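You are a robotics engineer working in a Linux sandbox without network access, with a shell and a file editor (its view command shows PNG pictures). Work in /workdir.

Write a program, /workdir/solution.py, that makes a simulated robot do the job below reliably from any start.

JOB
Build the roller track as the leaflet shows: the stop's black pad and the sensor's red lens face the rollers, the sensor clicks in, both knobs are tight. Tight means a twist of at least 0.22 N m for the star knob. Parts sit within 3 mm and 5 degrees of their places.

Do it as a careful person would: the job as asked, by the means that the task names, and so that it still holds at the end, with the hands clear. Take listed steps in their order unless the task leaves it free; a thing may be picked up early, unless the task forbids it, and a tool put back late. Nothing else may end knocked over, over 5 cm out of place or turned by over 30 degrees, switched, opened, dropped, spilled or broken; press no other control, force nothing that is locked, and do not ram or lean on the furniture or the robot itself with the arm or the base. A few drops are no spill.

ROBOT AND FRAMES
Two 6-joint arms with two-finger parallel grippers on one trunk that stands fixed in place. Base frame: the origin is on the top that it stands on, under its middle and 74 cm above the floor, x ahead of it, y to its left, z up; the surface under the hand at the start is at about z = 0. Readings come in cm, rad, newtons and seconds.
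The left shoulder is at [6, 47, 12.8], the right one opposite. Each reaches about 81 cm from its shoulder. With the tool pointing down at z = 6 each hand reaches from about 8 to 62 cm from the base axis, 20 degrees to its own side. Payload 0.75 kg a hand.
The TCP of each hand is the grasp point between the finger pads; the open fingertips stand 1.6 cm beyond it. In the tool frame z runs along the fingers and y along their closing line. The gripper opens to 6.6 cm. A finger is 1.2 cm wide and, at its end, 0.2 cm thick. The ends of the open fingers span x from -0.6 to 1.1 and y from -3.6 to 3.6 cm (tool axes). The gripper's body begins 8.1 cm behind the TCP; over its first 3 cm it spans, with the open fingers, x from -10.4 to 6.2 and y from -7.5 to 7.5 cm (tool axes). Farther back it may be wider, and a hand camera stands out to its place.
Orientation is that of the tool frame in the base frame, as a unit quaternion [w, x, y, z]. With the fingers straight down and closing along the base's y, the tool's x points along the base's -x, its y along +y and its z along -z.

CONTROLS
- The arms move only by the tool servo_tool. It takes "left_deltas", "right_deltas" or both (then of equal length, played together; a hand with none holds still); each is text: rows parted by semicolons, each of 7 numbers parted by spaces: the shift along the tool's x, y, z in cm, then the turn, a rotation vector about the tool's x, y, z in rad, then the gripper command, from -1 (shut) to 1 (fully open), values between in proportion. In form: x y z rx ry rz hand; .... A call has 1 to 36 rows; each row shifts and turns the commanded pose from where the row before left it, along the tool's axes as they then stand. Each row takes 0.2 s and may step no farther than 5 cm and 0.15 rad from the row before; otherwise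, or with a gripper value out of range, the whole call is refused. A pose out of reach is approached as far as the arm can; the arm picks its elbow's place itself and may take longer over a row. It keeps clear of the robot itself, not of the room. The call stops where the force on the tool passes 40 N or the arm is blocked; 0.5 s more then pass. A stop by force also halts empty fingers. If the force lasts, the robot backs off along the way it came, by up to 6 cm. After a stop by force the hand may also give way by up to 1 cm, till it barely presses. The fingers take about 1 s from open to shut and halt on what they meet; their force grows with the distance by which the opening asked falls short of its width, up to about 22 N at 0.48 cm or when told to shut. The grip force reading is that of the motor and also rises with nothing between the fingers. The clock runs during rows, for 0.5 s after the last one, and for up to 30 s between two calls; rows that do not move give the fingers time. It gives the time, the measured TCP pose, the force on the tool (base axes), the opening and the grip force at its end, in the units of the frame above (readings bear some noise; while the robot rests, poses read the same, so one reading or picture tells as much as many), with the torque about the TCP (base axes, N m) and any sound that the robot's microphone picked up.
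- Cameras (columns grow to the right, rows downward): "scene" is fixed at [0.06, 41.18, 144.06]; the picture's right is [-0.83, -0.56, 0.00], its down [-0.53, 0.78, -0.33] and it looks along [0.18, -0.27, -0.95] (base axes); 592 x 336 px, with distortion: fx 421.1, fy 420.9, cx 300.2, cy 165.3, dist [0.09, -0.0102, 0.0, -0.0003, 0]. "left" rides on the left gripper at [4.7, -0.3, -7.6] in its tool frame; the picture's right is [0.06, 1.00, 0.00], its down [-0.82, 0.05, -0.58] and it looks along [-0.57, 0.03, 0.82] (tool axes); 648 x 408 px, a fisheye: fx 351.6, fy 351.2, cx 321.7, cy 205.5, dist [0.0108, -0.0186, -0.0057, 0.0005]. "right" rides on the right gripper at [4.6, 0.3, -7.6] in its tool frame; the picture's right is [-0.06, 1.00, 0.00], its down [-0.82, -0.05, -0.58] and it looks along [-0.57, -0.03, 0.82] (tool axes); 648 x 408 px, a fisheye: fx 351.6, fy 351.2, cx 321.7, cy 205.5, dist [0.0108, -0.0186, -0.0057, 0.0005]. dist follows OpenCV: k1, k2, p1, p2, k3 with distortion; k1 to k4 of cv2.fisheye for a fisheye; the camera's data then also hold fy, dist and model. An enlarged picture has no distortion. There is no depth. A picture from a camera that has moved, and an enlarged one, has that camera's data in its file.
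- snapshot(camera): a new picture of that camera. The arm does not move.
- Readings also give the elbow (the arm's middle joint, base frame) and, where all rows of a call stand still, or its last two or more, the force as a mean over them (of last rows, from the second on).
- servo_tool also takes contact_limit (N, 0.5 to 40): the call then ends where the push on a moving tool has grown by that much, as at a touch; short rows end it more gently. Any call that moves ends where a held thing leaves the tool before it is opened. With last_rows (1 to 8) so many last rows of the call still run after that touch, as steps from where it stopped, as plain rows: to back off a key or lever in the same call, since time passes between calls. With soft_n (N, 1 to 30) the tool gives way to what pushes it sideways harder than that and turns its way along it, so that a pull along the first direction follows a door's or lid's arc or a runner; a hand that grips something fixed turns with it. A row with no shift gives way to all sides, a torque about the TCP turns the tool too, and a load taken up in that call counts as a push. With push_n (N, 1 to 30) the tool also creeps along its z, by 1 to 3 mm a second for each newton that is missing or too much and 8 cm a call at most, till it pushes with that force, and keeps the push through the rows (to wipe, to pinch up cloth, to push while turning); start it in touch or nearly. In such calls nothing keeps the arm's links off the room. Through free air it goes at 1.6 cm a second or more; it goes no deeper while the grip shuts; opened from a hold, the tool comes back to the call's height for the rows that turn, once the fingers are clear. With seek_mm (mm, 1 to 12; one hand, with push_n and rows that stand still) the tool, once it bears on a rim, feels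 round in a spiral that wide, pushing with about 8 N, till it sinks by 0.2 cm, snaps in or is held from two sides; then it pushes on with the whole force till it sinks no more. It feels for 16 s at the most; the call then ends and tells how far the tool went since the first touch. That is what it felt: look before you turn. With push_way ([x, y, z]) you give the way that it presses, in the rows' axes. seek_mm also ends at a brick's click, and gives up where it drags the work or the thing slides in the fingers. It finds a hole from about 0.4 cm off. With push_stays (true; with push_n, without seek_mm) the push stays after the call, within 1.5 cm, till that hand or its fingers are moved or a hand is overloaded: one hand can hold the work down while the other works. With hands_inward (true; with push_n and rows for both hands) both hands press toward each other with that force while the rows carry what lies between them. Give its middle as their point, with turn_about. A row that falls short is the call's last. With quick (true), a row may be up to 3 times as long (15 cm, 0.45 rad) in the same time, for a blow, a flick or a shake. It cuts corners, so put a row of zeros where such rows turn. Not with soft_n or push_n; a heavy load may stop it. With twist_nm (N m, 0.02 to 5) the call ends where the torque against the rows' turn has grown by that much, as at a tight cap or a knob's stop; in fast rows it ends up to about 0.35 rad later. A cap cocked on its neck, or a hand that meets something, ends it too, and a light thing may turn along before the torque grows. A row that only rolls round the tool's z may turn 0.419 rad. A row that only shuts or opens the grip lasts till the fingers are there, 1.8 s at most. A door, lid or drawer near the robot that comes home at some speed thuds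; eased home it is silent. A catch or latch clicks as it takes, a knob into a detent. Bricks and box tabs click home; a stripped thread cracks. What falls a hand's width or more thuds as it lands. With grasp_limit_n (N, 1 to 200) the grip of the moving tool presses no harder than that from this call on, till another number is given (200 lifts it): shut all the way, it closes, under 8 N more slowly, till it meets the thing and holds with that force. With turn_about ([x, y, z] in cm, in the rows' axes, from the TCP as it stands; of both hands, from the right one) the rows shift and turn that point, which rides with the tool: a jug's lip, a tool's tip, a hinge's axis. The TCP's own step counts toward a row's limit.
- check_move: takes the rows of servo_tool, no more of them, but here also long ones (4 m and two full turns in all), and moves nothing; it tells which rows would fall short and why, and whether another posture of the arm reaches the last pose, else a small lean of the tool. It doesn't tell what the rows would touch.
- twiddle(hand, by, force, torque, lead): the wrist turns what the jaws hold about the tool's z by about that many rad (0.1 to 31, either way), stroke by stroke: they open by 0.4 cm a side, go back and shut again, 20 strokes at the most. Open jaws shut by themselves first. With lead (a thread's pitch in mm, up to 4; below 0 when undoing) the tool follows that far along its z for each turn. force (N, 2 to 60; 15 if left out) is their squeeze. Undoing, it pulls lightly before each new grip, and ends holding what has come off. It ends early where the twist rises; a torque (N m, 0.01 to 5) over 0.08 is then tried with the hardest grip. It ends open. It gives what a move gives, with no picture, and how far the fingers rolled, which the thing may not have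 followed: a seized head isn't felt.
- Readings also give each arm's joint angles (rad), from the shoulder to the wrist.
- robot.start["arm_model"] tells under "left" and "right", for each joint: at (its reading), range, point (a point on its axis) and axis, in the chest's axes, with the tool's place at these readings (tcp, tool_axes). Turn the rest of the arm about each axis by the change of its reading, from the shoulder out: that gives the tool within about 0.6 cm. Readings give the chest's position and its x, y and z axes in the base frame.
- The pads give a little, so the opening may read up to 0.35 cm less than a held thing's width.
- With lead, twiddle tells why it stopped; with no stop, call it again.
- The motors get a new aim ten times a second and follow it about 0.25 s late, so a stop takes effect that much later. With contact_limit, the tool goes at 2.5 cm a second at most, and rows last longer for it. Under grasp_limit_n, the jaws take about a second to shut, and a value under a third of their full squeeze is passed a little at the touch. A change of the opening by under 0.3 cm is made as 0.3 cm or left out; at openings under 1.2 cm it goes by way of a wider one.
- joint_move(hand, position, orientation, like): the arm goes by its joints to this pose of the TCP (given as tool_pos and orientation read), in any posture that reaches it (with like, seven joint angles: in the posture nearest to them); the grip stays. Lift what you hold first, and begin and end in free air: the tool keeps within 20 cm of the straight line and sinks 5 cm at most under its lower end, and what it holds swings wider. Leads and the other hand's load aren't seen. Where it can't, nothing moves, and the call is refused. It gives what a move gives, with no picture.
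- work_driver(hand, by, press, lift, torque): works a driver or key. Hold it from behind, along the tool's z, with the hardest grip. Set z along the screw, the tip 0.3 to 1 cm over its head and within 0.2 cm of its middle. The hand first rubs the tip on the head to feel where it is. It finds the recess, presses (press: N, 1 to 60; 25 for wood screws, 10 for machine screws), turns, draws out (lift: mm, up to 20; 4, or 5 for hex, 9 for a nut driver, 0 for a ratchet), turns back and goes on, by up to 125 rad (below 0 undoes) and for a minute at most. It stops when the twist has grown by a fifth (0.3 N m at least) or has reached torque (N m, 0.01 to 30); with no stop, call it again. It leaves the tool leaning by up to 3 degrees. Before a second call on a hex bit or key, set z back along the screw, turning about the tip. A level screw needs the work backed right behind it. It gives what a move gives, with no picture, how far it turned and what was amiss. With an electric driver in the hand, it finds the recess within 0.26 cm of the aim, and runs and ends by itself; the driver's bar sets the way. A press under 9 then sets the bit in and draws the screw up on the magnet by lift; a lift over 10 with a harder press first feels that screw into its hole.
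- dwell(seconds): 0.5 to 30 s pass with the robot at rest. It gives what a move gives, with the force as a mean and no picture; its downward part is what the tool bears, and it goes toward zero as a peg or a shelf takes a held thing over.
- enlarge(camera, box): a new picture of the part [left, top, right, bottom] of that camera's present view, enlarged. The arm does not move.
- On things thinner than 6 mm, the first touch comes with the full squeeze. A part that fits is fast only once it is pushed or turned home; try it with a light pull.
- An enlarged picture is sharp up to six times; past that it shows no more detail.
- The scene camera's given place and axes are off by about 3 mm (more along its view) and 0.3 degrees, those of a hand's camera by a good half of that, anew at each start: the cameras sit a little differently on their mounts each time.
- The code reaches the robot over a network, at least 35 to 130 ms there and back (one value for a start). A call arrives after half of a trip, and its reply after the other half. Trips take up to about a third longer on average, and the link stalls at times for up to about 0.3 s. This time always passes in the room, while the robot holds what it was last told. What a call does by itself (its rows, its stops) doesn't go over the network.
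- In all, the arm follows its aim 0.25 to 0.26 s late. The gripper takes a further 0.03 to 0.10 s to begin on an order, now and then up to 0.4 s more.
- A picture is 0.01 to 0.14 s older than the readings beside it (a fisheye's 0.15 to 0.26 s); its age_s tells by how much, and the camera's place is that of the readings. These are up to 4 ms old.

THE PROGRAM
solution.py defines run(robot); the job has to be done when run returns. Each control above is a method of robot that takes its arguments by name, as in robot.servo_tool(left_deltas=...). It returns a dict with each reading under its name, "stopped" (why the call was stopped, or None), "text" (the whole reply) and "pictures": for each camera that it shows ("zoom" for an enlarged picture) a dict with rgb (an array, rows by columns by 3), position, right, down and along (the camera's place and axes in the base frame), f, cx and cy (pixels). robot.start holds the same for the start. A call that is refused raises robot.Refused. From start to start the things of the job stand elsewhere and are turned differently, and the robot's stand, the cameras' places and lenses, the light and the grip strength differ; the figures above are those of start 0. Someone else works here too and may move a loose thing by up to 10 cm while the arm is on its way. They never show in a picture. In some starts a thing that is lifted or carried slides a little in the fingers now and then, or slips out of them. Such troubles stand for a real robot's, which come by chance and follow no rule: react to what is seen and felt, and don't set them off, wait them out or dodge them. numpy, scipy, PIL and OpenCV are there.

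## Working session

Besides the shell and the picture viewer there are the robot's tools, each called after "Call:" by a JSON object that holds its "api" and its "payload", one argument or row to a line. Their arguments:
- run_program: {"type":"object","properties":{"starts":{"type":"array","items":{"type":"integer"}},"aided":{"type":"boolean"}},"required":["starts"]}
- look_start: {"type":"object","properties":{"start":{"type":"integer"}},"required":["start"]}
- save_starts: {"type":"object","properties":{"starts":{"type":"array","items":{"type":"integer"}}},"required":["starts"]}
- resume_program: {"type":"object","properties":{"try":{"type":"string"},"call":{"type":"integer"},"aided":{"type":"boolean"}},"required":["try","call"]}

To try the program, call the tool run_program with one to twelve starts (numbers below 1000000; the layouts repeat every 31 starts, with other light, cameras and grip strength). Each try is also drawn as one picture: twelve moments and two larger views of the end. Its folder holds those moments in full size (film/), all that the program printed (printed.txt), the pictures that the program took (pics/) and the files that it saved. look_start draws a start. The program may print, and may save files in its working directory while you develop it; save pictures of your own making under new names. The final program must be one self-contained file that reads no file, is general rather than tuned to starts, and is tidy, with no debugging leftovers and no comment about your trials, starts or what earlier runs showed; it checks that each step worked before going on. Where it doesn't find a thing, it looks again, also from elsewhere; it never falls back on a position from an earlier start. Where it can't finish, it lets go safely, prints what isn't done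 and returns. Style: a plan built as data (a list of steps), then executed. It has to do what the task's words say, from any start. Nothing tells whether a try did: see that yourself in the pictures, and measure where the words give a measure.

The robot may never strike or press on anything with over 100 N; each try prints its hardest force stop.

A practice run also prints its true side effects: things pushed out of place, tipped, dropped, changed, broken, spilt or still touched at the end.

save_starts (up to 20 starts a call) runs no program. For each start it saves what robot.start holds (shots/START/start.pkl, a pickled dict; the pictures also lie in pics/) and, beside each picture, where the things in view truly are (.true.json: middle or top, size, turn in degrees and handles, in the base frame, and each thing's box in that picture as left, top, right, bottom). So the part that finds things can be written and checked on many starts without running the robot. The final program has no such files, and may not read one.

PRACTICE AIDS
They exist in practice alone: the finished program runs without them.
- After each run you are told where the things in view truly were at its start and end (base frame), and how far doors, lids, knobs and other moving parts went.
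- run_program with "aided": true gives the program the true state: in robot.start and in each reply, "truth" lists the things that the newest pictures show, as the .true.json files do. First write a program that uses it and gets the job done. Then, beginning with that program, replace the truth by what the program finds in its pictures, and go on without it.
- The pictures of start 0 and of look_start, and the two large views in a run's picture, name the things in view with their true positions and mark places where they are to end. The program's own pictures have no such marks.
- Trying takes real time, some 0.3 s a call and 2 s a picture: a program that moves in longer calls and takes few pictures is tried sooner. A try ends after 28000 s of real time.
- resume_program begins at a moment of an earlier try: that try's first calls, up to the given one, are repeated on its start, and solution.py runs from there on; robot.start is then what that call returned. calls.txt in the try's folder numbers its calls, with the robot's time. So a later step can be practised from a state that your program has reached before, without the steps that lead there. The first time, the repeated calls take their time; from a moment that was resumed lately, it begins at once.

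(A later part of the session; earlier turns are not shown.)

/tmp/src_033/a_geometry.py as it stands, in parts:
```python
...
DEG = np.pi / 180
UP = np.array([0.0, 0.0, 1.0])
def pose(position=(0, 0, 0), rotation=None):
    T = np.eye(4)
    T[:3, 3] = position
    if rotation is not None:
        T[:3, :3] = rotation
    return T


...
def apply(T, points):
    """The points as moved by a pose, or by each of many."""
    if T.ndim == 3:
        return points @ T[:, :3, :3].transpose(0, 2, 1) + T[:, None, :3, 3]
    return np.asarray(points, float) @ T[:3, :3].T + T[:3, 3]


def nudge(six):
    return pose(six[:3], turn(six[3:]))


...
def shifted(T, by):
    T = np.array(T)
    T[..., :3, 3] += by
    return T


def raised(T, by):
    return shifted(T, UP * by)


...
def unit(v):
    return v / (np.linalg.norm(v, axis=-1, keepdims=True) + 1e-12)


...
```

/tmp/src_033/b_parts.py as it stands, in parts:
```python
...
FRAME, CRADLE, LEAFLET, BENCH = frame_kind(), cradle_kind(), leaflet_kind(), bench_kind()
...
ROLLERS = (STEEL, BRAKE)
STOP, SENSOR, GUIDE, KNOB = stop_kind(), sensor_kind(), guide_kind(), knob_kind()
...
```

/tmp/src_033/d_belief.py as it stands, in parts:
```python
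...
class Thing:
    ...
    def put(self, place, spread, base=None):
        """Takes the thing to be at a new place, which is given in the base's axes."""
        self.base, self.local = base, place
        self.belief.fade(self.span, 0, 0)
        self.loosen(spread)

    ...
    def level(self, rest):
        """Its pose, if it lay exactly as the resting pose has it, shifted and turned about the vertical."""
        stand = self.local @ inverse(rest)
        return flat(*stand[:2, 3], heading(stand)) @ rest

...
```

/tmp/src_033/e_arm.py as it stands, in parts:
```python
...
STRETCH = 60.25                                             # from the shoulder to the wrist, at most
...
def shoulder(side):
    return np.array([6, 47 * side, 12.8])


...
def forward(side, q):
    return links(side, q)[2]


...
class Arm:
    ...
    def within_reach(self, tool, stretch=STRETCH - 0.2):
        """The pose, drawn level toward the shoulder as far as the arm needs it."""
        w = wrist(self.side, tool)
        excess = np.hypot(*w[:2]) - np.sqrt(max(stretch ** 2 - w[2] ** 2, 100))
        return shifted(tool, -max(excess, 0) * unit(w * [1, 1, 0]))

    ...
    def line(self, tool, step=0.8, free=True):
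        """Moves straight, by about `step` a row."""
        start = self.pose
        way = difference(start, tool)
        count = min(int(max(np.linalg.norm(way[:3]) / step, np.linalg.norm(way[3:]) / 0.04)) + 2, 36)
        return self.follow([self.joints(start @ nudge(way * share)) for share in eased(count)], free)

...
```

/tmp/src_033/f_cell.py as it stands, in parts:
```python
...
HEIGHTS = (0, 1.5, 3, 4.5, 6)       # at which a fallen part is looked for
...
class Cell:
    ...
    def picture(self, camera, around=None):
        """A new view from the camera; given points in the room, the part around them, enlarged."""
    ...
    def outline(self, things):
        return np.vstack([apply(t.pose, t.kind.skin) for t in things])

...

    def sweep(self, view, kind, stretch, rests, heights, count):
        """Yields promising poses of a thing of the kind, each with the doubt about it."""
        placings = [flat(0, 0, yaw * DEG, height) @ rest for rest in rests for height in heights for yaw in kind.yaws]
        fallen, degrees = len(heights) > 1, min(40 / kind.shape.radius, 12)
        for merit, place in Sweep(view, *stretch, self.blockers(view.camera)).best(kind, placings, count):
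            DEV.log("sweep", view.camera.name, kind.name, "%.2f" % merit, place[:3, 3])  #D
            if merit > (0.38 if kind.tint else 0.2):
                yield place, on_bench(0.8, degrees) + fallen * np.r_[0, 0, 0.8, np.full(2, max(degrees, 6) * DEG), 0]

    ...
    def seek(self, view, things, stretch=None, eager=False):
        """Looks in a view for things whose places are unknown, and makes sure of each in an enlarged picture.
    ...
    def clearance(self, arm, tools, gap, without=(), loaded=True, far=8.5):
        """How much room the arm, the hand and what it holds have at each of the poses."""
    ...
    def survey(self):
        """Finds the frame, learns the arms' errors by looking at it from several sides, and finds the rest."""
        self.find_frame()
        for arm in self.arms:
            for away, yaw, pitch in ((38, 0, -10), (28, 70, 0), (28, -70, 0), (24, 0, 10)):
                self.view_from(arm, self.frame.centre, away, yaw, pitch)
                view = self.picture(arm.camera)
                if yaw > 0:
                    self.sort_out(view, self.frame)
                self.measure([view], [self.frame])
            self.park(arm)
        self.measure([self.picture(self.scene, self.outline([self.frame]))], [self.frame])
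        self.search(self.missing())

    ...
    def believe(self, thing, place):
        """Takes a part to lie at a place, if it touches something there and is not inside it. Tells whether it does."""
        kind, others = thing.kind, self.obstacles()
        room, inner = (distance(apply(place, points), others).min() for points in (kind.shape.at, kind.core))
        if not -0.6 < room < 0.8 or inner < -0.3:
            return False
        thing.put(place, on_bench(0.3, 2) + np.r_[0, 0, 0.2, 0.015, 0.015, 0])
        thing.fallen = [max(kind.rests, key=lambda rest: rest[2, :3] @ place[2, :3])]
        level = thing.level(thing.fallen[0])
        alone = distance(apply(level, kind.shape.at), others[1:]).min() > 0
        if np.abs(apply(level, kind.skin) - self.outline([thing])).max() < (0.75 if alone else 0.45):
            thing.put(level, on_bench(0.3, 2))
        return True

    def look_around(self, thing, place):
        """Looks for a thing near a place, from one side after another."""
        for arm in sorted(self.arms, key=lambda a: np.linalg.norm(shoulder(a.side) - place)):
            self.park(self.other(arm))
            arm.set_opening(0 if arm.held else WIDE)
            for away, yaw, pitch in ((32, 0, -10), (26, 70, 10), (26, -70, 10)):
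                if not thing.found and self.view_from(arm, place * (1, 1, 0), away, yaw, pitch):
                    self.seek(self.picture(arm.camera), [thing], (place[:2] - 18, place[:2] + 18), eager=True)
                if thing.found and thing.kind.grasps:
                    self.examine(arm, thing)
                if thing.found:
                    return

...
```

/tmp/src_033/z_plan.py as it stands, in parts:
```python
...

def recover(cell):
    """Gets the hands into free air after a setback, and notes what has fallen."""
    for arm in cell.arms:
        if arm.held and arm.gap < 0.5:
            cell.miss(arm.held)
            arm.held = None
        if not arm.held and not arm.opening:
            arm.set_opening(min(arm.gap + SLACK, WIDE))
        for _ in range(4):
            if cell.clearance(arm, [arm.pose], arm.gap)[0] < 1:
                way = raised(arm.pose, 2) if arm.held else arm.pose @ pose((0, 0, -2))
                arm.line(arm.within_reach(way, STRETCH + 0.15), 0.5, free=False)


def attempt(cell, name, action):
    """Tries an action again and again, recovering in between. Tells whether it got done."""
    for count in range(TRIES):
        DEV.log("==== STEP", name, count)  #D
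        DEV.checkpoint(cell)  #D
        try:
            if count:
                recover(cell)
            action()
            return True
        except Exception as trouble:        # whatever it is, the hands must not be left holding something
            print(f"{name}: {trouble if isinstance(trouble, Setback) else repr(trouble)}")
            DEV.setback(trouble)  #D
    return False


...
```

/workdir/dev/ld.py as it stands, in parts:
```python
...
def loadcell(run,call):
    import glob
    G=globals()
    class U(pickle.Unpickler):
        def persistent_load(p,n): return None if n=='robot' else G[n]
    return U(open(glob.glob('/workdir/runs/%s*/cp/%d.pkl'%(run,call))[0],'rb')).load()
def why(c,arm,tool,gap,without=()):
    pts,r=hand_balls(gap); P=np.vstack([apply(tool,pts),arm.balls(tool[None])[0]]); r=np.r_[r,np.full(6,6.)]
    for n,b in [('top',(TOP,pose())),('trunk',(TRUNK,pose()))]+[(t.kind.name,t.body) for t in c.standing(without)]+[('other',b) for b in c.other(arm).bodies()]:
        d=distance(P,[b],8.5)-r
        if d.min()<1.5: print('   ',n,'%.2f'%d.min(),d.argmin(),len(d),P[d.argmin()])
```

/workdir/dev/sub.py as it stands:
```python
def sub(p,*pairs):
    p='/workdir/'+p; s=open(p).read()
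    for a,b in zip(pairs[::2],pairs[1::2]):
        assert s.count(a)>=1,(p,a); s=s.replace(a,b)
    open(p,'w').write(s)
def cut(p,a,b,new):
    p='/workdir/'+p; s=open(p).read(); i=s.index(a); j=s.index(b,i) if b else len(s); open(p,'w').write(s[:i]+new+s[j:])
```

```bash
cd /workdir; awk -F'|' '$1>=1005 && $1<=1075' runs/034_start163/dev.log | grep -v "None stops so far\|travel\|sort " | grep -v "sweep .* 0\.[2345]" | cut -c1-170 | head -70
```

```text
1005|2022 sweep left star knob 0.73 [52.67 47.37  1.62]
1006|2022 tinted 0.76 star knob
1006|2022 fit#372  left z x0.9 star knob m0.76 n122 d0.38/8.9 e[-1.    0.6  -0.08]
1009|2033 sweep left star knob 0.68 [53.1  46.12  0.  ]
1009|2033 sweep left star knob 0.71 [53.4  46.12  2.5 ]
1009|2033 sweep left star knob 0.66 [52.29 47.07  1.62]
1009|2033 sweep left star knob 0.64 [52.29 44.86  1.62]
1009|2033 sweep left star knob 0.65 [54.63 46.33  1.62]
1009|2033 sweep left star knob 0.69 [52.67 47.28  0.86]
1009|2033 sweep left star knob 0.71 [52.3  45.17  0.86]
1009|2033 sweep left star knob 0.65 [54.19 44.87  0.86]
1009|2033 sweep left star knob 0.69 [54.47 45.2   0.86]
1009|2033 sweep left star knob 0.67 [53.82 46.98  0.86]
1009|2033    guess 73 m0.93 n140 [53.1  46.18  1.33] up [-0.15  0.99 -0.  ] e[-1.    0.58 -0.37]
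1009|2033    guess 72 m0.92 n140 [53.1  46.18  1.33] up [-0.16  0.99 -0.  ] e[-1.    0.58 -0.37]
1009|2033    guess 35 m0.64 n152 [52.92 46.14  1.94] up [0.58 0.81 0.03] e[-1.18  0.54  0.24]
1009|2033    guess 35 m0.66 n136 [53.02 46.13  1.66] up [-0.35  0.94  0.06] e[-1.08  0.53 -0.04]
1009|2033 fit#373 guess left z x0.0 star knob m0.92 n140 d0.00/0.0 e[-1.    0.58 -0.37]
1012|2058    guess 138 m0.90 n279 [53.06 46.17  1.41] up [-0.16  0.99  0.  ] e[-1.04  0.57 -0.29]
1012|2058    guess 137 m0.90 n280 [53.06 46.17  1.41] up [-0.16  0.99  0.  ] e[-1.04  0.57 -0.29]
1012|2058    guess 42 m0.55 n285 [53.06 46.11  1.66] up [-0.    1.    0.06] e[-1.04  0.51 -0.04]
1012|2058    guess 34 m0.53 n276 [53.   46.09  1.66] up [-0.35  0.94  0.06] e[-1.1   0.49 -0.04]
1012|2058 fit#374 guess left z x0.8 star knob m0.88 n139 d0.06/0.0 e[-1.04  0.57 -0.29]
1016|2071    guess 203 m0.89 n417 [53.04 46.15  1.43] up [-0.16  0.99  0.  ] e[-1.06  0.55 -0.27]
1016|2071    guess 202 m0.89 n418 [53.04 46.15  1.43] up [-0.16  0.99  0.  ] e[-1.06  0.55 -0.27]
1016|2071    guess 58 m0.54 n426 [53.03 46.17  1.66] up [-0.    1.    0.06] e[-1.07  0.57 -0.04]
1016|2071    guess 38 m0.50 n414 [53.   46.14  1.66] up [-0.35  0.94  0.06] e[-1.1   0.54 -0.04]
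1016|2071 fit#375 guess left z x0.8 star knob m0.87 n138 d0.06/0.1 e[-1.06  0.55 -0.27]
1016|2071 plan star knob [('left', 74, '7', [52.0, 47.0]), ('left', 74, '9', [37.0, 48.0]), ('left', 4, '0', [37.0, 48.0]), ('left', 4, '1', [45.0, 7.0])]
1020|2087 fit#376  left  x2.1 star knob m0.76 n47 d1.04/4.3 e[-1.28  0.42 -0.08]
1020|2087 fit#377 w left  x0.9 star knob m0.77 n46 d1.15/7.6 e[-1.28  0.42 -0.08]
1020|2087 stray? star knob 0.76 -> 0.77, 14.7 -> 16.6
1020|2087 plan star knob [('left', 74, '7', [53.0, 47.0]), ('left', 74, '9', [37.0, 48.0]), ('left', 5, '0', [37.0, 48.0]), ('left', 5, '1', [45.0, 7.0])]
1023|2092 fit#378  left  x0.6 star knob m0.78 n47 d0.21/2.7 e[-0.39  0.67 -0.08]
1023|2092 fit#379 w left  x0.4 star knob m0.77 n46 d0.26/4.4 e[-0.39  0.67 -0.08]
1023|2092 stray? star knob 0.78 -> 0.77, 17.8 -> 17.0
1027|2097 fit#380  left  x4.3 star knob m0.46 n71 d0.43/4.2 e[-0.32  0.81 -0.08]
1027|2097 fit#381 w left  x1.4 star knob m0.52 n72 d0.51/5.7 e[-0.32  0.81 -0.08]
1027|2097 stray? star knob 0.46 -> 0.52, -5.1 -> 7.5
1027|2097 SETBACK the star knob is not where it was
1027|2097 ==== STEP star knob 1 tight 3
1031|2107 sweep left star knob 0.76 [52.08 44.85  1.62]
1032|2107 fit#382 no left z x1.1 star knob m0.23 n142 d0.12/13.6 e[-1.22  0.21 -0.08]
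1033|2107 fit#383 no left z x1.1 star knob m0.34 n138 d0.38/11.3 e[-9.92 -9.09  2.92]
1034|2107 fit#384 no left z x2.2 star knob m0.26 n90 d1.68/8.3 e[-10.22  -4.59   2.92]
1037|2117 sweep left star knob 0.72 [53.18 44.26  1.62]
1038|2117 fit#385 no left z x0.9 star knob m0.20 n165 d0.70/2.5 e[-0.92 -0.09 -0.08]
1041|2128 sweep left star knob 0.83 [53.98 44.86  0.86]
1042|2128 fit#386 no left z x1.6 star knob m0.38 n156 d0.61/17.1 e[-0.82  0.09 -0.22]
1043|2128 fit#387 no left z x1.5 star knob m0.21 n133 d0.69/14.9 e[ 16.78 -16.89   5.55]
1044|2128 fit#388 no left z x0.8 star knob m0.32 n126 d0.17/9.1 e[  5.52 -15.01   1.28]
1044|2128 fit#389 no left z x2.6 star knob m0.31 n122 d1.14/26.0 e[  6.58 -17.19  -0.08]
1045|2128 fit#390 no left z x1.0 star knob m0.31 n129 d0.47/9.2 e[  9.12 -16.81   4.28]
1046|2128 fit#391 no left z x1.6 star knob m0.39 n103 d1.23/7.0 e[-11.42  -2.79   1.42]
1049|2142 sweep scene star knob 0.67 [53.1 45.9  0. ]
1050|2142 fit#392 no scene z x0.6 star knob m0.43 n53 d0.37/3.7 e[-1.    0.3  -0.45]
1051|2142 fit#393 no scene z x1.2 star knob m0.42 n35 d0.94/1.6 e[  4.   -39.2   -0.05]
1056|2150 fit#394 no scene z x0.4 star knob m0.37 n34 d0.34/1.6 e[  3.4  -38.9   -0.05]
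1057|2150 fit#395 no scene z x0.4 star knob m0.49 n31 d0.32/1.4 e[-1.    0.3  -0.45]
1062|2163 fit#396 no right z x1.3 star knob m0.13 n77 d1.06/0.3 e[  -1.6  -107.1    -0.45]
1063|2163 fit#397 no right z x1.0 star knob m0.12 n90 d0.80/2.0 e[  10.6  -107.3    -0.05]
1064|2163 fit#398 no right z x1.1 star knob m0.14 n84 d0.90/1.2 e[  -6.1  -107.1    -0.45]
1064|2163 fit#399 no right z x3.2 star knob m0.21 n52 d2.55/3.9 e[ -15.4  -107.4    -0.45]
1065|2163 sweep scene star knob 0.66 [52.8 45.9  0. ]
1066|2163 fit#400 no scene z x0.4 star knob m0.42 n54 d0.31/1.1 e[-1.3   0.3  -0.45]
1067|2163 fit#401 no scene z x1.2 star knob m0.44 n34 d0.94/1.4 e[  4.   -39.2   -0.05]
1071|2180 sweep left star knob 0.63 [52.8 46.2  0. ]
1072|2180 fit#402 no left z x0.9 star knob m0.30 n109 d0.38/9.5 e[-1.3   0.6  -0.45]
1074|2180 fit#403 no scene z x0.4 star knob m0.39 n35 d0.33/1.9 e[  3.4  -38.9   -0.05]
1075|2180 fit#404 no scene z x1.1 star knob m0.18 n40 d0.84/2.0 e[   1.7  -107.4    -0.45]
```

```bash
cd /workdir; cat src/c_vision.py | sed -n '235,340p'; cat src/d_belief.py | sed -n '60,130p'
```

```text
    return 0.4 * (np.linalg.norm(change, axis=-1) - np.linalg.norm(aside, axis=-1))


def likeness(colours, bench, tint):
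    """How well colours suit a tint, from 0 to 1."""
    ratio = np.log((colours + 10) / (bench + 10))
    hue = np.hypot(ratio[..., 0] - ratio[..., 1] - tint[0], ratio[..., 2] - ratio[..., 1] - tint[1])
    shade = ratio[..., 1] - tint[2]
    return np.exp(-0.5 * (hue / (0.05 + 0.35 * np.hypot(*tint[:2]))) ** 2 - 0.5 * (shade / 0.55) ** 2)


def coarsely(test, grid):
    """The result of a test for a grid of points, from trying every third of them."""
    some = grid[1::3, 1::3]
    results = test(some.reshape(-1, 3)).reshape(some.shape[:2]).astype(np.uint8)
    return cv2.resize(results, grid.shape[1::-1], interpolation=cv2.INTER_NEAREST)


class Sweep:
    """Searches a stretch of the bench, in one view, for the edges and the colour of a kind."""

    def __init__(self, view, low, high, blockers):
        self.view, self.blockers = view, blockers
        self.in_room, self.eye = inverse(view.camera.pose), view.camera.pose[:3, 3]
        self.low, self.high = np.array(low, float), np.array(high, float)
        points = box(*np.linspace(low, high, 30).T, (0,))
        weights = (view.shows(points) + 1e-6) / np.linalg.norm(points - self.eye, axis=1) ** 3
        self.middle = np.average(points, axis=0, weights=weights)      # of what the picture shows of the stretch

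    def grid(self, height, pitch, pad):
        xs, ys = (np.arange(a - pad * pitch, b + (pad + 0.5) * pitch, pitch) for a, b in zip(self.low, self.high))
        return np.stack(np.meshgrid(xs, ys, [height], indexing="ij"), -1)[:, :, 0]

    def layer(self, grid):
        """The pixels of a level grid, and which of them are in view."""
        X = apply(self.in_room, grid)
        pixels = self.view.pixels(X).astype(np.float32)
        covered = coarsely(lambda points: hidden(points, self.eye, self.blockers), grid)
        return pixels, self.view.inside(pixels) & (X[..., 2] > 1) & (covered == 0)

    def to_support(self, grid):
        """How many steps it is, from each point of a level grid, to something that could bear a thing there."""
        afloat = coarsely(lambda points: distance(points, self.blockers + [(TOP, pose())], 1) > 0.9, grid)
        return cv2.distanceTransform(afloat, cv2.DIST_L2, 3)

    def samples(self, kind, placing):
        """The points by which a placing is rated, with what is looked for there and its weight."""
        in_camera = self.in_room @ shifted(placing, self.middle)
        edges = Edges(self.view, kind.shape, in_camera, [], placing[2, :3], cropped=False)
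        points = apply(placing, edges.at)
        x, y = (((self.view.pixels(apply(self.in_room, points + self.middle + d)) - edges.pixels) * edges.across).sum(1)
                for d in np.eye(3)[:2] * 0.01)
        for k in evenly(edges.share, 80) if len(edges) else ():
            yield points[k], (edges.looks[k], round(np.arctan2(y[k], x[k]) * 8 / np.pi) % 16 * np.pi / 8), 0.65 / 80
        for point in apply(placing, kind.core) if kind.tint else ():
            yield point, None, 0.35 / len(kind.core)

    def best(self, kind, placings, count):
        """The best poses, each with its merit, from shifting the placings over the stretch."""
        pitch = 0.3 if kind.shape.radius < 5 else 0.5
        pad = int((np.linalg.norm(kind.shape.at, axis=1).max() + 3) / pitch)
        slopes = self.view.slopes(max(1.0, pitch * self.view.focus[0] / np.linalg.norm(self.middle - self.eye)))
        layer = functools.cache(lambda height: self.layer(self.grid(height, pitch, pad)))
        to_support = functools.cache(lambda height: self.to_support(self.grid(height, pitch, pad))[pad:-pad, pad:-pad])
        pixels, shown = layer(0)
        if shown.sum() < 100:
            return []
        bench = np.median(self.view.colours(pixels)[shown], axis=0)

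        @functools.cache
        def texture(height):
            pixels = layer(height)[0]
            return [cv2.remap(s, pixels, None, cv2.INTER_LINEAR) for s in slopes], np.gradient(pixels, axis=(0, 1))

        @functools.cache
        def rating(height, sought):
            pixels, shown = layer(height)
            if sought is None:
                value = likeness(self.view.colours(pixels), bench, kind.tint)
            else:
                (looks, way), (local, (by_x, by_y)) = sought, texture(height)
                along = unit(float(np.sin(way)) * by_x - float(np.cos(way)) * by_y)
                value = edge_strength(local, (along[..., 1:], -along[..., :1]), np.float32(FEATURES[looks]))
                value = np.maximum(value / (np.abs(value) + 4), -0.2)
            return (100 * np.where(shown, value, 0.15)).astype(np.int8)

        rows, cols = np.subtract(shown.shape, 2 * pad)
        top, choice = np.full((rows, cols), -1, np.float32), np.zeros((rows, cols), int)
        for k, placing in enumerate(placings):
            total = np.zeros_like(top)
            for (x, y, z), sought, weight in self.samples(kind, placing):
                i, j = pad + round(x / pitch), pad + round(y / pitch)
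                total += rating(round(z / 0.6) * 0.6, sought)[i:i + rows, j:j + cols] * np.float32(weight / 100)
            total *= to_support(round(apply(placing, kind.shape.corners)[:, 2].min(), 1)) * pitch < kind.shape.radius
            choice[total > top], top = k, np.maximum(top, total)
        found = []
        for _ in range(count):
            i, j = np.unravel_index(top.argmax(), top.shape)
            found.append((top[i, j], shifted(placings[choice[i, j]], np.r_[self.low + pitch * np.array([i, j]), 0])))
            cv2.circle(top, (int(j), int(i)), int((2 + kind.shape.radius / 4) / pitch), -1.0, -1)
        return found


    def found(self):
        return self.local is not None and (self.base is None or self.base.found)

    @property
    def pose(self):
        return self.base.pose @ self.local if self.base else self.local

    @property
    def body(self):
        return self.kind.shape, self.pose

    @property
    def centre(self):
        return apply(self.pose, self.kind.shape.centre)

    def slopes(self):
        """How the error of its pose depends on the belief's unknowns."""
        own = self.belief.rows(self.span)
        return own + adjoint(inverse(self.local)) @ self.base.slopes() if self.base else own

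    def put(self, place, spread, base=None):
        """Takes the thing to be at a new place, which is given in the base's axes."""
        self.base, self.local = base, place
        self.belief.fade(self.span, 0, 0)
        self.loosen(spread)

    def loosen(self, spread):
        """Adds doubt: shifts along the base's axes and turns about them."""
        ways = np.kron(np.eye(2), self.local[:3, :3].T) * spread
        if self.kind in ROLLERS:
            ways[4] = 0
        self.belief.fade(self.span, 1, ways @ ways.T)

    def turn(self, mix_up):
        """Takes the thing to lie the other way round."""
        self.local, covariance, carry = self.local @ mix_up, self.belief.covariance, adjoint(inverse(mix_up))
        covariance[self.span] = carry @ covariance[self.span]
        covariance[:, self.span] = covariance[:, self.span] @ carry.T

    def level(self, rest):
        """Its pose, if it lay exactly as the resting pose has it, shifted and turned about the vertical."""
        stand = self.local @ inverse(rest)
        return flat(*stand[:2, 3], heading(stand)) @ rest

    def lose(self):
        self.base = self.local = None


def on_bench(shift, degrees):
    """The doubt about a thing that lies flat."""
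    return np.array([shift, shift, 0.01, 0.001, 0.001, degrees * DEG])


class Camera(Thing):
    """The scene camera, or the one on an arm; that one learns how it sits from the fingers in its picture."""

    def __init__(self, belief, name, picture, arm=None):
        super().__init__(belief, None)
        self.name, self.lens = name, View(picture, self)
        if arm:
            spread = block_diag(np.diag(np.r_[np.full(3, 0.15), np.full(3, 0.003)] ** 2), np.zeros((12, 12)))
            fit = Fit(self.lens, MOUNTS[name], fingers(arm.gap), spread).solve()
            self.put(fit.poses[0], np.r_[0.03, 0.02, 0.04, np.full(3, 0.1 * DEG)], arm)
            belief.fade(self.span, 1, fit.covariance[:6, :6])
        else:
            axes = Rotation.from_matrix(np.array([picture["right"], picture["down"], picture["along"]]).T).as_matrix()
            self.put(pose(picture["position"], axes), np.r_[0.4, 0.4, 0.7, np.full(3, 0.35 * DEG)])

    @property
    def riders(self):
        return [(shape, inverse(self.local) @ T) for shape, T in fingers(self.base.gap)] if self.base else []
```

```bash
cd /workdir; cat dev/sub.py; python3 - <<'E'
import sys; sys.path.insert(0,'dev')
from sub import sub
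sub('src/z_plan.py','''        for _ in range(4):
            if cell.clearance(arm, [arm.pose], arm.gap)[0] < 1:
                way = raised(arm.pose, 2) if arm.held else arm.pose @ pose((0, 0, -2))
                arm.line(arm.within_reach(way, STRETCH + 0.15), 0.5, free=False)
''','''        for _ in range(4):
            inward = shifted(arm.pose, unit(shoulder(arm.side) - arm.pose[:3, 3]) + UP)
            ways = [arm.pose @ pose((0, 0, -2))] * (not arm.held) + [raised(arm.pose, 2), inward]
            ways = [arm.within_reach(way, STRETCH + 0.15) for way in ways]
            room, *rooms = cell.clearance(arm, [arm.pose] + ways, arm.gap)
            if room < 1:        # the first way on which it gets no tighter, else the roomiest
                arm.line(ways[np.minimum(rooms, room - 0.05).argmax()], 0.5, free=False)
''')
sub('src/d_belief.py','''        if self.kind in ROLLERS:
            ways[4] = 0
''','''        if self.kind in ROLLERS:
            ways[4] = 0
        if self.kind is KNOB:       # on its side, it rolls
            ways = np.c_[ways, np.eye(6)[5] * spread[5] * np.hypot(*self.local[2, :2])]
''')
sub('src/f_cell.py','''        if np.abs(apply(level, kind.skin) - self.outline([thing])).max() < (0.75 if alone else 0.45):
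''','''        if (np.abs(apply(level, kind.skin) - self.outline([thing])).max() < (0.75 if alone else 0.45)
                and level[2, :3] @ place[2, :3] > np.cos(5 * DEG)):
''','''    def sweep(self, view, kind, stretch, rests, heights, count):
''','''    def sweep(self, view, kind, stretch, rests, heights, count, least=0.38):
''','''            if merit > (0.38 if kind.tint else 0.2):
''','''            if merit > (least if kind.tint else 0.2):
''','''        """Looks for a thing near a place, from one side after another."""
        for arm''','''        """Looks for a thing near a place, from one side after another; even a good likeness is worth examining."""
        kind, stretch = thing.kind, (place[:2] - 18, place[:2] + 18)
        for arm''','''                    self.seek(self.picture(arm.camera), [thing], (place[:2] - 18, place[:2] + 18), eager=True)
                if thing.found and thing.kind.grasps:
''','''                    view = self.picture(arm.camera)
                    self.seek(view, [thing], stretch, eager=True)
                    if kind.grasps and not thing.found:
                        for likeliest in self.sweep(view, kind, stretch, kind.rests, HEIGHTS, 1, 0.62):
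                            thing.put(*likeliest)
                if thing.found and kind.grasps:
''')
E
grep -n "def shifted" -A6 src/a_geometry.py; grep -h "sweep \(left\|right\)" runs/03[34]*/dev.log | awk '{m=$(NF>0?0:0)} {for(i=1;i<=NF;i++) if($i ~ /^0\.[0-9][0-9]$/){k=$4" "$5; if($i>=0.62) n[k]++; t[k]++; break}} END{for(k in t) print k,n[k],t[k]}' | sort | head -30
```

```text
def sub(p,*pairs):
    p='/workdir/'+p; s=open(p).read()
    for a,b in zip(pairs[::2],pairs[1::2]):
        assert s.count(a)>=1,(p,a); s=s.replace(a,b)
    open(p,'w').write(s)
def cut(p,a,b,new):
    p='/workdir/'+p; s=open(p).read(); i=s.index(a); j=s.index(b,i) if b else len(s); open(p,'w').write(s[:i]+new+s[j:])
97:def shifted(T, by):
98-    T = np.array(T)
99-    T[..., :3, 3] += by
100-    return T
101-
102-
103-def raised(T, by):
bench 0.10  6
bench 0.15  1
bench 0.26  1
brake roller 11 15
cradle 0.31  1
cradle 0.32  1
cradle 0.35  1
cradle 0.40  1
cradle 0.58  1
cradle 0.63 1 1
cradle 0.68 1 1
cradle 0.70 1 1
end stop 9 112
guide rail 57 66
sensor 0.28  6
sensor 0.29  5
sensor 0.30  2
sensor 0.31  2
sensor 0.33  2
sensor 0.34  1
sensor 0.35  2
sensor 0.36  1
sensor 0.37  1
sensor 0.38  2
sensor 0.39  5
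sensor 0.40  3
sensor 0.41  2
sensor 0.43  3
sensor 0.44  1
sensor 0.45  1
```

```bash
cd /workdir; python3 - <<'E'
import sys; sys.path.insert(0,'dev')
from sub import sub,cut
cut('src/z_plan.py','''        for _ in range(4):
            inward''','''def attempt(''','''        for _ in range(4):
            if cell.clearance(arm, [arm.pose], arm.gap)[0] < 1:
                back_off(cell, arm)


''')
sub('src/z_plan.py','''def recover(cell):''','''def back_off(cell, arm):
    """Takes a step back or up: the first on which the hand's room gets no tighter, else the roomiest."""
    inward = shifted(arm.pose, unit(shoulder(arm.side) - arm.pose[:3, 3]) + UP)
    ways = [arm.pose @ pose((0, 0, -2))] * (not arm.held) + [raised(arm.pose, 2), inward]
    ways = [arm.within_reach(way, STRETCH + 0.15) for way in ways]
    room, *rooms = cell.clearance(arm, [arm.pose] + ways, arm.gap, loaded=False)
    arm.line(ways[np.minimum(rooms, min(room, 0.5) - 0.1).argmax()], 0.5, free=False)


def recover(cell):''')
E
sed -n '38,66p' src/z_plan.py; cat dev/mockall.sh; python3 dev/build.py 'resume=("034_start163",753)' 'steps=[10]' recover=1
```

```text
def back_off(cell, arm):
    """Takes a step back or up: the first on which the hand's room gets no tighter, else the roomiest."""
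    inward = shifted(arm.pose, unit(shoulder(arm.side) - arm.pose[:3, 3]) + UP)
    ways = [arm.pose @ pose((0, 0, -2))] * (not arm.held) + [raised(arm.pose, 2), inward]
    ways = [arm.within_reach(way, STRETCH + 0.15) for way in ways]
    room, *rooms = cell.clearance(arm, [arm.pose] + ways, arm.gap, loaded=False)
    arm.line(ways[np.minimum(rooms, min(room, 0.5) - 0.1).argmax()], 0.5, free=False)


def recover(cell):
    """Gets the hands into free air after a setback, and notes what has fallen."""
    for arm in cell.arms:
        if arm.held and arm.gap < 0.5:
            cell.miss(arm.held)
            arm.held = None
        if not arm.held and not arm.opening:
            arm.set_opening(min(arm.gap + SLACK, WIDE))
        for _ in range(4):
            if cell.clearance(arm, [arm.pose], arm.gap)[0] < 1:
                back_off(cell, arm)


def attempt(cell, name, action):
    """Tries an action again and again, recovering in between. Tells whether it got done."""
    for count in range(TRIES):
        DEV.log("==== STEP", name, count)  #D
        DEV.checkpoint(cell)  #D
        try:
            if count:
cd /workdir; export OMP_NUM_THREADS=1 OPENBLAS_NUM_THREADS=1
timeout 500 python3 dev/mock.py 0 1 2 3 4 5 6 7 > /tmp/m1 2>&1 & timeout 500 python3 dev/mock.py 8 9 10 11 12 13 14 15 > /tmp/m2 2>&1; wait; cat /tmp/m1 /tmp/m2 | cut -c1-330 | head -${1:-24}
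2305 lines
```

Call:
{"api": "resume_program", "payload": {
  "try": "034_start163",
  "call": 753,
  "aided": true
}}

```text
start 163: the program ran to its end; ended at 1692 s after 177 calls; force stops 2, the hardest at 40 N; side effects: none; picture: runs/035_start163/film.png
truly, at the start (base frame, cm): track frame middle [35.6, 3.7, 3.2], turned -88.0 degrees; steel roller middle [31.6, 37.4, 2.2], turned -87.0 degrees; steel roller middle [24.5, -22.5, 2.2], turned -91.0 degrees; steel roller middle [32.1, 26.2, 2.2], turned -87.0 degrees; steel roller middle [24.4, -33.7, 2.2], turned -91.0 degrees; brake roller middle [31.9, 31.8, 2.2], turned -87.0 degrees; brake roller middle [24.5, -28.1, 2.2], turned -91.0 degrees; end stop middle [41.6, -48.2, 2.5], turned -68.0 degrees; guide rail middle [53.4, 23.8, 0.8], turned -93.0 degrees; guide rail middle [54.0, -6.5, 0.8], turned -95.0 degrees; star knob middle [21.5, 45.5, 1.3], turned -108.0 degrees; star knob middle [43.5, 50.5, 1.3], turned -91.0 degrees; photo sensor middle [61.4, -27.5, 1.0], turned -147.0 degrees; roller cradle middle [24.5, -28.2, 1.3], turned -91.0 degrees; roller cradle middle [31.9, 31.7, 1.3], turned -87.0 degrees; leaflet middle [68.4, 6.1, 13.3], turned -91.0 degrees
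truly, at the end (base frame, cm): track frame middle [35.6, 3.7, 3.2], turned -88.0 degrees; steel roller middle [33.8, 12.8, 3.4], turned -88.0 degrees; steel roller middle [34.1, 8.3, 3.4], turned 92.0 degrees; steel roller middle [33.7, 17.4, 3.4], turned -88.0 degrees; steel roller middle [34.2, 3.6, 3.4], turned 92.0 degrees; brake roller middle [34.4, -5.6, 3.4], turned 92.0 degrees; brake roller middle [34.3, -1.0, 3.4], turned -88.0 degrees; end stop middle [34.5, -10.2, 3.9], turned -88.0 degrees; guide rail middle [45.5, 6.3, 4.9], turned 92.0 degrees; guide rail middle [22.7, 5.6, 4.9], turned -88.0 degrees; star knob middle [21.5, 45.5, 1.3], turned -108.0 degrees; star knob middle [45.5, 6.3, 6.9], turned 28.0 degrees; photo sensor middle [48.9, -7.3, 4.3], turned -88.0 degrees; roller cradle middle [31.9, 31.9, 1.3], turned -87.0 degrees; roller cradle middle [24.5, -28.2, 1.3], turned -91.0 degrees
The roller track is built.
```

```bash
cd /workdir; cat runs/035_start163/printed.txt; grep -v "None stops so far\|travel\|sort \|stray?\|sweep\|tinted" runs/035_start163/dev.log | cut -c1-220 | head -50
```

```text
The roller track is built.
753|0 left off [ 0.88  0.14  0.4  -3.64  2.63  1.11] sd [0.04 0.06 0.1  0.04 0.07 0.13] sag [ 0.29 -0.93 -1.28 -0.53  0.96 -0.15] fr [0.33 0.81 0.8  0.35 0.27 0.14]
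753|0 right off [ 1.17  0.08 -0.09 -1.49  1.03  1.24] sd [0.04 0.06 0.1  0.04 0.07 0.13] sag [-0.06 -1.17 -0.45  0.06 -0.18  0.05] fr [0.33 0.63 0.48 0.26 0.14 0.43]
753|0    frame [34.76  4.01  3.21] -88 
753|0    cradle [ 23.85 -28.06   1.32] 90 
753|0    cradle [30.68 32.12  1.3 ] 93 
753|0    brake roller [33.44 -0.15  3.35] 92 
753|0    brake roller [33.72 -5.91  3.36] 92 
753|0    steel roller [33.36  3.89  3.34] -88 
753|0    steel roller [33.22  9.71  3.34] -88 
753|0    steel roller [32.93 13.09  3.33] 92 
753|0    steel roller [32.78 17.72  3.33] 92 
753|0    leaflet [67.52  6.76 13.25] -0 
753|0    bench [16.6   5.26 50.  ] 0 
753|0    guide rail [44.67  6.71  4.85] -88 
753|0    guide rail [21.8   5.79  4.8 ] 92 
753|0    end stop [33.75 -9.91  3.88] -88 
753|0    sensor [48.16 -7.04  4.29] -88 
753|0    star knob [20.24 45.74  1.25] 12 
753|0 real 585s cpu 1s pics 0
756|1356   >> servo_tool {} stopped in row 5 (left hand): the force on the tool passed its limit at 40 N (the readings are from after the stop); the commanded pose is now the measured one stopped in row 5 (left hand): th
756|1356 ==== STEP star knob 1 tight 0
757|1357   >> servo_tool {} stopped in row 1 (left hand): the force on the tool passed its limit at 40 N (the readings are from after the stop); the commanded pose is now the measured one stopped in row 1 (left hand): th
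763|1368 fit#1 no left z x1.6 star knob m0.32 n146 d0.58/17.6 e[-1.16  0.27 -0.22]
766|1374    guess 74 m0.93 n141 [53.07 46.18  1.36] up [-0.16  0.99 -0.  ] e[-1.03  0.58 -0.34]
766|1374    guess 73 m0.92 n142 [53.07 46.18  1.36] up [-0.16  0.99 -0.  ] e[-1.03  0.58 -0.34]
766|1374    guess 64 m0.86 n141 [53.08 46.19  1.37] up [-0.16  0.99 -0.  ] e[-1.02  0.59 -0.33]
766|1374    guess 23 m0.57 n141 [52.99 46.17  1.61] up [-0.32  0.91  0.28] e[-1.11  0.57 -0.09]
766|1374 fit#2 guess left z x0.1 star knob m0.93 n141 d0.01/0.0 e[-1.03  0.58 -0.34]
769|1400    guess 139 m0.91 n278 [53.03 46.17  1.44] up [-0.16  0.99 -0.  ] e[-1.07  0.57 -0.26]
769|1400    guess 138 m0.90 n278 [53.03 46.17  1.43] up [-0.16  0.99 -0.  ] e[-1.07  0.57 -0.27]
769|1400    guess 128 m0.87 n278 [53.04 46.17  1.44] up [-0.16  0.99 -0.  ] e[-1.06  0.57 -0.26]
769|1400    guess 8 m0.43 n282 [52.97 46.13  1.59] up [-0.31  0.91  0.28] e[-1.13  0.53 -0.11]
769|1400 fit#3 guess left z x0.8 star knob m0.88 n137 d0.05/0.0 e[-1.07  0.57 -0.26]
773|1413    guess 207 m0.90 n418 [53.03 46.15  1.44] up [-0.16  0.99 -0.  ] e[-1.07  0.55 -0.26]
773|1413    guess 206 m0.90 n418 [53.03 46.15  1.44] up [-0.16  0.99 -0.  ] e[-1.07  0.55 -0.26]
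773|1413    guess 197 m0.88 n418 [53.03 46.15  1.45] up [-0.16  0.99 -0.  ] e[-1.07  0.55 -0.25]
773|1413    guess 5 m0.42 n419 [53.   46.16  1.54] up [-0.31  0.91  0.27] e[-1.1   0.56 -0.16]
773|1413 fit#4 guess left z x0.5 star knob m0.89 n140 d0.04/0.0 e[-1.07  0.55 -0.26]
773|1413 plan star knob [('left', 77, '2', [52.0, 47.0]), ('left', 77, '2', [36.0, 48.0]), ('left', 73, '8', [36.0, 48.0]), ('left', 73, '7', [60.0, 48.0]), ('left', 4, '0', [60.0, 48.0]), ('left', 4, '1', [45.0, 7.0])]
776|1426 fit#5  left  x0.6 star knob m0.98 n43 d0.14/0.2 e[-1.07  0.55 -0.26]
780|1431 fit#6  left  x0.7 star knob m0.98 n73 d0.07/0.3 e[-1.09  0.5  -0.36]
780|1431 settled 0.30
782|1434 settled 0.10
784|1435 fit#7  left  x0.9 star knob m0.98 n92 d0.05/0.3 e[-1.07  0.46 -0.33]
785|1436 GRIP star knob 3.27 [-0.06 -0.04  0.19  0.05 -0.36 -0.25]
787|1439 plan star knob [('left', 204, '0', [52.0, 47.0]), ('left', 204, '0', [36.0, 48.0]), ('left', 73, '8', [36.0, 48.0]), ('left', 73, '7', [60.0, 48.0]), ('left', 0, '0', [60.0, 48.0]), ('left', 0, '1', [45.0, 7.0])
792|1450 fit#8  left  x0.2 star knob m0.97 n70 d0.03/0.4 e[-1.12  0.42 -0.24] ; frame m0.00 n0 d0.00/0.0 e[-0.86  0.31 -0.05] ; guide rail m0.00 n0 d0.00/0.0 e[-0.83  0.41 -0.05] ; guide rail m0.00 n0 d0.00/0.0 e[-0.9   
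792|1450 fit#9  scene z x0.0 star knob m0.00 n0 d0.00/0.0 e[-1.11  0.42 -0.28] ; frame m0.00 n0 d0.00/0.0 e[-0.86  0.31 -0.05] ; guide rail m0.00 n0 d0.00/0.0 e[-0.83  0.41 -0.05] ; guide rail m0.00 n0 d0.00/0.0 e[-0.9  
792|1450 fit#10  right z x1.6 star knob m0.91 n36 d0.18/0.6 e[-1.11  0.42 -0.28] ; frame m0.63 n46 d0.04/0.0 e[-0.86  0.31 -0.05] ; guide rail m0.81 n144 d0.04/0.0 e[-0.83  0.41 -0.05] ; guide rail m0.00 n0 d0.04/0.0 e[-
792|1450 fit#11 w left  x0.2 star knob m0.97 n70 d0.03/0.4 e[-1.12  0.42 -0.24] ; frame m0.00 n0 d0.00/0.0 e[-0.86  0.31 -0.05] ; guide rail m0.00 n0 d0.00/0.0 e[-0.83  0.41 -0.05] ; guide rail m0.00 n0 d0.00/0.0 e[-0.9 
```

```bash
cd /workdir; cat > /tmp/t1.py <<'E'
exec(open('/workdir/dev/ld.py').read())
M=pickle.load(open('/workdir/runs/034_start163/moves.pkl','rb'))
c=loadcell('034_start163',753); arm=c.arms[0]
M2=pickle.load(open('/workdir/runs/035_start163/moves.pkl','rb'))
for m in [m for m in M if 742<=m[-1]<=753]+[m for m in M2 if m[-1]<=760]:
        T=forward(1,m[2]+arm.offsets)@nudge(arm.bend)
        print(m[-1],m[0],'goal',np.degrees(m[1]),'lack',np.degrees(m[1]-m[2]),'force',m[8], T[:3,3], c.clearance(arm,[T],arm.gap))
        why(c,arm,T,arm.gap)
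print([ (t.kind.name,t.pose[:3,3]) for t in c.things if t.kind is LEAFLET])
E
python3 /tmp/t1.py; python3 - <<'E'
import cv2,numpy as np,glob
f=sorted(glob.glob('/workdir/runs/035_start163/film/*'));print(f)
E
```

```text
743 left goal [  9.59  43.    53.36 -14.27  95.5   38.37] lack [-0.02  0.21 -0.13 -0.16  0.05 -0.14] force [-9.1  1.5 -0.9] [55.85 43.92  8.73] [2.5]
744 left goal [ 16.73  57.48  26.76 -29.34 121.42 124.76] lack [-0.08  0.51 -1.07 -0.53  2.42 -0.54] force [-13.4   6.3  -3.3] [55.52 40.79 11.32] [2.5]
747 left goal [ 18.75  59.2   26.28 -34.56 120.21 133.63] lack [-0.08  0.47 -0.99 -0.35  0.88 -0.55] force [0.5 0.1 0.5] [55.61 40.29 10.97] [2.19]
751 left goal [ 15.54  56.25  44.77 -30.48 107.03 142.92] lack [ 0.   -0.93  0.16 -0.3   0.09  0.2 ] force [ 5.8 -2.   0.4] [54.92 43.52  3.68] [-0.06]
    leaflet -0.06 166 175 [60.14 33.23 14.77]
754 left goal [ 15.48  55.77  43.91 -30.64 109.06 141.17] lack [ 0.04 -0.35  0.82  0.4  -0.37 -0.35] force [ 2.9 -1.5 -2. ] [54.89 43.66  5.65] [0.71]
    leaflet 0.71 166 175 [60.19 33.32 16.65]
755 left goal [ 16.47  59.51  33.78 -32.1  114.86 138.69] lack [-0.09 -0.6   0.65  0.53 -0.51 -0.2 ] force [-10.9   4.    0.3] [55.54 42.38  6.91] [0.64]
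    leaflet 0.64 166 175 [60.91 31.94 17.78]
756 left goal [ 17.56  65.38  20.09 -35.04 122.14 134.28] lack [ 0.03  4.97 -0.95  0.49  6.75 -0.19] force [-5.3  2.1 -0.8] [58.27 41.35 11.64] [2.43]
759 left goal [  8.58  42.94  38.48 -15.96 111.35  67.07] lack [-0.29 -0.3   0.22  0.03 -0.69  0.09] force [11.7 -1.7  1.5] [55.11 44.76 16.53] [2.5]
760 left goal [ -0.62  24.73  54.59   3.54 107.5   -1.73] lack [-0.15  0.03  0.37  0.31 -0.36 -0.01] force [9.2 0.3 3.1] [50.09 46.83 23.29] [2.5]
[('leaflet', array([67.52,  6.76,  0.  ]))]
['/workdir/runs/035_start163/film/00_0s.png', '/workdir/runs/035_start163/film/01_52s.png', '/workdir/runs/035_start163/film/02_98s.png', '/workdir/runs/035_start163/film/03_159s.png', '/workdir/runs/035_start163/film/04_261s.png', '/workdir/runs/035_start163/film/05_399s.png', '/workdir/runs/035_start163/film/06_557s.png', '/workdir/runs/035_start163/film/07_768s.png', '/workdir/runs/035_start163/film/08_957s.png', '/workdir/runs/035_start163/film/09_1176s.png', '/workdir/runs/035_start163/film/10_1399s.png', '/workdir/runs/035_start163/film/11_1692s.png']
```

```bash
cd /workdir; cat > /tmp/t2.py <<'E'
import pickle,glob,numpy as np
np.set_printoptions(precision=2,suppress=True,linewidth=170)
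s=pickle.load(open(glob.glob('/workdir/shots/*/start.pkl')[0],'rb'))
print([ (j['range']) for j in s['arm_model']['left']['joints']] if 'joints' in s['arm_model']['left'] else s['arm_model']['left'])
R=[]
for f in sorted(glob.glob('/workdir/runs/0[23]*/moves.pkl')):
    try: M=pickle.load(open(f,'rb'))
    except Exception as e: continue
    for m in M:
        g=np.degrees(m[1]); r=np.degrees(m[2])
        R.append((1 if m[0]=='left' else -1,g[4],r[4],g[5],g[3],g[2],np.linalg.norm(m[8])))
R=np.array(R); print(len(R))
for lo in range(108,124,2):
    k=(R[:,1]>=lo)&(R[:,1]<lo+2)
    if k.any(): print(lo,k.sum(),'lack pct',np.percentile(R[k,1]-R[k,2],[5,50,95,100]))
k=R[:,1]>117.5
for r in R[k][np.argsort(R[k][:,0]*R[k][:,3])][::max(1,k.sum()//45)]: print(r, '%.2f'%(r[1]-r[2]))
E
python3 /tmp/t2.py
```

```text
{'at': [0.92642, 0.4105, 0.0, 0.9608, 0.00052, 1.79402, 0.91944], 'range': [[-3.05433, 3.05433], [-1.81514, 1.22173], [0.0, 0.0], [0.03491, 3.10669], [-3.05433, 3.05433], [-1.8326, 2.19911], [-3.05433, 3.05433]], 'point': [[6.0, 47.0, -4.8], [6.0, 47.0, 0.0], [6.0, 47.0, 0.0], [16.47, 33.06, 25.13], [28.25, 17.39, 29.1], [34.14, 9.55, 31.08], [33.98, 9.75, 20.61]], 'axis': [[0.0, 0.0, -1.0], [0.7995, 0.6007, 0.0], [0.0, 0.0, 0.0], [0.7995, 0.6007, 0.0], [-0.5888, 0.7836, -0.1981], [0.7995, 0.6006, -0.0005], [0.0147, -0.0188, 0.9997]], 'slides': [False, False, False, False, False, False, False], 'tcp': [33.85, 9.93, 11.11], 'tool_axes': [[-0.9999, 0.0061, 0.014], [0.0064, 0.9998, 0.0187], [-0.0139, 0.0188, -0.9997]]}
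23299
108 183 lack pct [-0.37 -0.01  0.76  4.32]
110 167 lack pct [-0.47 -0.01  0.42  2.71]
112 62 lack pct [-0.47  0.05  0.52  1.44]
114 45 lack pct [-0.5   0.03  0.53  0.84]
116 39 lack pct [-0.37  0.03  0.83  2.68]
118 74 lack pct [-0.38  0.11  0.68  3.09]
120 253 lack pct [-0.27  0.08  0.47  2.42]
122 1 lack pct [6.75 6.75 6.75 6.75]
[   1.    120.37  119.43 -129.17   28.73   32.6    10.92] 0.94
[ -1.   119.55 119.56  48.77   8.89  84.98   2.44] -0.01
[  1.   120.74 120.44 -41.26  -8.34  77.67   5.43] 0.30
[ -1.   117.57 117.57  31.25  23.22  56.6    8.16] -0.00
[  1.   120.7  120.73 -26.9   -4.39  86.07   3.03] -0.03
[  1.   120.7  120.56 -26.9   -4.39  86.07   3.8 ] 0.14
[  1.   120.7  120.36 -26.9   -4.39  86.07   3.71] 0.34
[  1.   121.02 121.16 -25.04  -3.32  87.13   2.32] -0.14
[  1.   121.03 120.52 -24.61  -1.13  78.73   6.4 ] 0.51
[  1.   120.72 120.23 -23.25  -4.55  77.77   4.94] 0.48
[  1.   120.56 120.39 -21.9   -9.06  87.32   1.9 ] 0.17
[  1.   119.14 117.86 -17.71  -2.07  26.37  11.24] 1.28
[  1.   119.22 118.72  -4.48   1.34  43.02   2.48] 0.50
[ -1.   120.43 120.1    2.78   0.35  79.04   6.14] 0.32
[  1.   121.04 121.01  -2.74   0.01  78.89   5.62] 0.03
[  1.   121.04 121.06  -2.74   0.01  78.89   4.84] -0.02
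[  1.   121.04 120.58  -2.74   0.01  78.89   5.28] 0.46
[ -1.   120.61 120.58   2.59   0.35  78.62   5.38] 0.03
[ -1.   120.61 120.73   2.59   0.35  78.63   5.53] -0.12
[ -1.   120.61 120.35   2.59   0.35  78.63   4.71] 0.26
[ -1.   121.19 120.91   2.5    0.33  86.3    3.03] 0.28
[ -1.   121.19 121.45   2.5    0.33  86.3    2.58] -0.26
[ -1.   121.19 120.92   2.5    0.33  86.3    2.57] 0.27
[  1.   119.72 119.68  -2.42   3.4   86.58   4.23] 0.04
[  1.   119.11 119.14  -2.21   3.44  78.94   5.76] -0.03
[ -1.   120.81 120.75   1.52   0.73  79.82   2.28] 0.06
[  1.   118.48 118.26  -1.2    3.74  79.67   4.95] 0.22
[ -1.   120.1  119.85   0.77   0.32  80.     5.84] 0.25
[ -1.   120.71 120.48   0.52   0.33  79.25   5.46] 0.23
[  1.   120.23 120.    -0.09  -2.48  87.08   2.87] 0.23
[  1.   119.66 119.51   0.19  -2.78  79.51   5.38] 0.16
[  1.   118.69 118.52   0.25  -0.62  55.95   7.79] 0.17
[ -1.   118.36 117.86  -0.43   0.    33.71  10.  ] 0.50
[  1.   121.41 121.55   0.74  -1.9   87.88   3.23] -0.15
[ -1.   121.45 121.42  -1.6    2.55  80.02   5.65] 0.03
[ -1.   121.3  120.9   -1.83   2.5   80.     5.31] 0.41
[ -1.   121.09 121.14  -2.2    1.23  79.13   4.94] -0.05
[ -1.   120.7  120.61  -2.44   1.27  87.76   2.41] 0.08
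[ -1.   120.8  120.54  -5.21  -3.07  86.08   4.18] 0.27
[ -1.   121.47 121.59  -6.8   -5.1   78.63   5.45] -0.13
[ -1.   120.85 120.78 -21.7   -1.95  79.71   6.19] 0.07
[ -1.   121.16 121.03 -23.45  -3.57  78.91   5.85] 0.13
[ -1.   120.91 120.56 -25.45  -1.8   79.34   6.  ] 0.35
[ -1.   118.93 119.24 -40.63  33.44  51.6    2.2 ] -0.31
[ -1.   120.34 120.46 -42.63  -9.93  78.05   4.09] -0.12
[ -1.   119.87 119.72 -46.18  -5.35  85.17   3.22] 0.15
[ -1.   119.26 119.07 -48.53  -5.32  85.69   3.54] 0.19
[  -1.    119.34  119.91 -118.65   38.92   80.52    6.32] -0.57
[  1.   122.14 115.39 134.28 -35.04  20.09   5.76] 6.75
```

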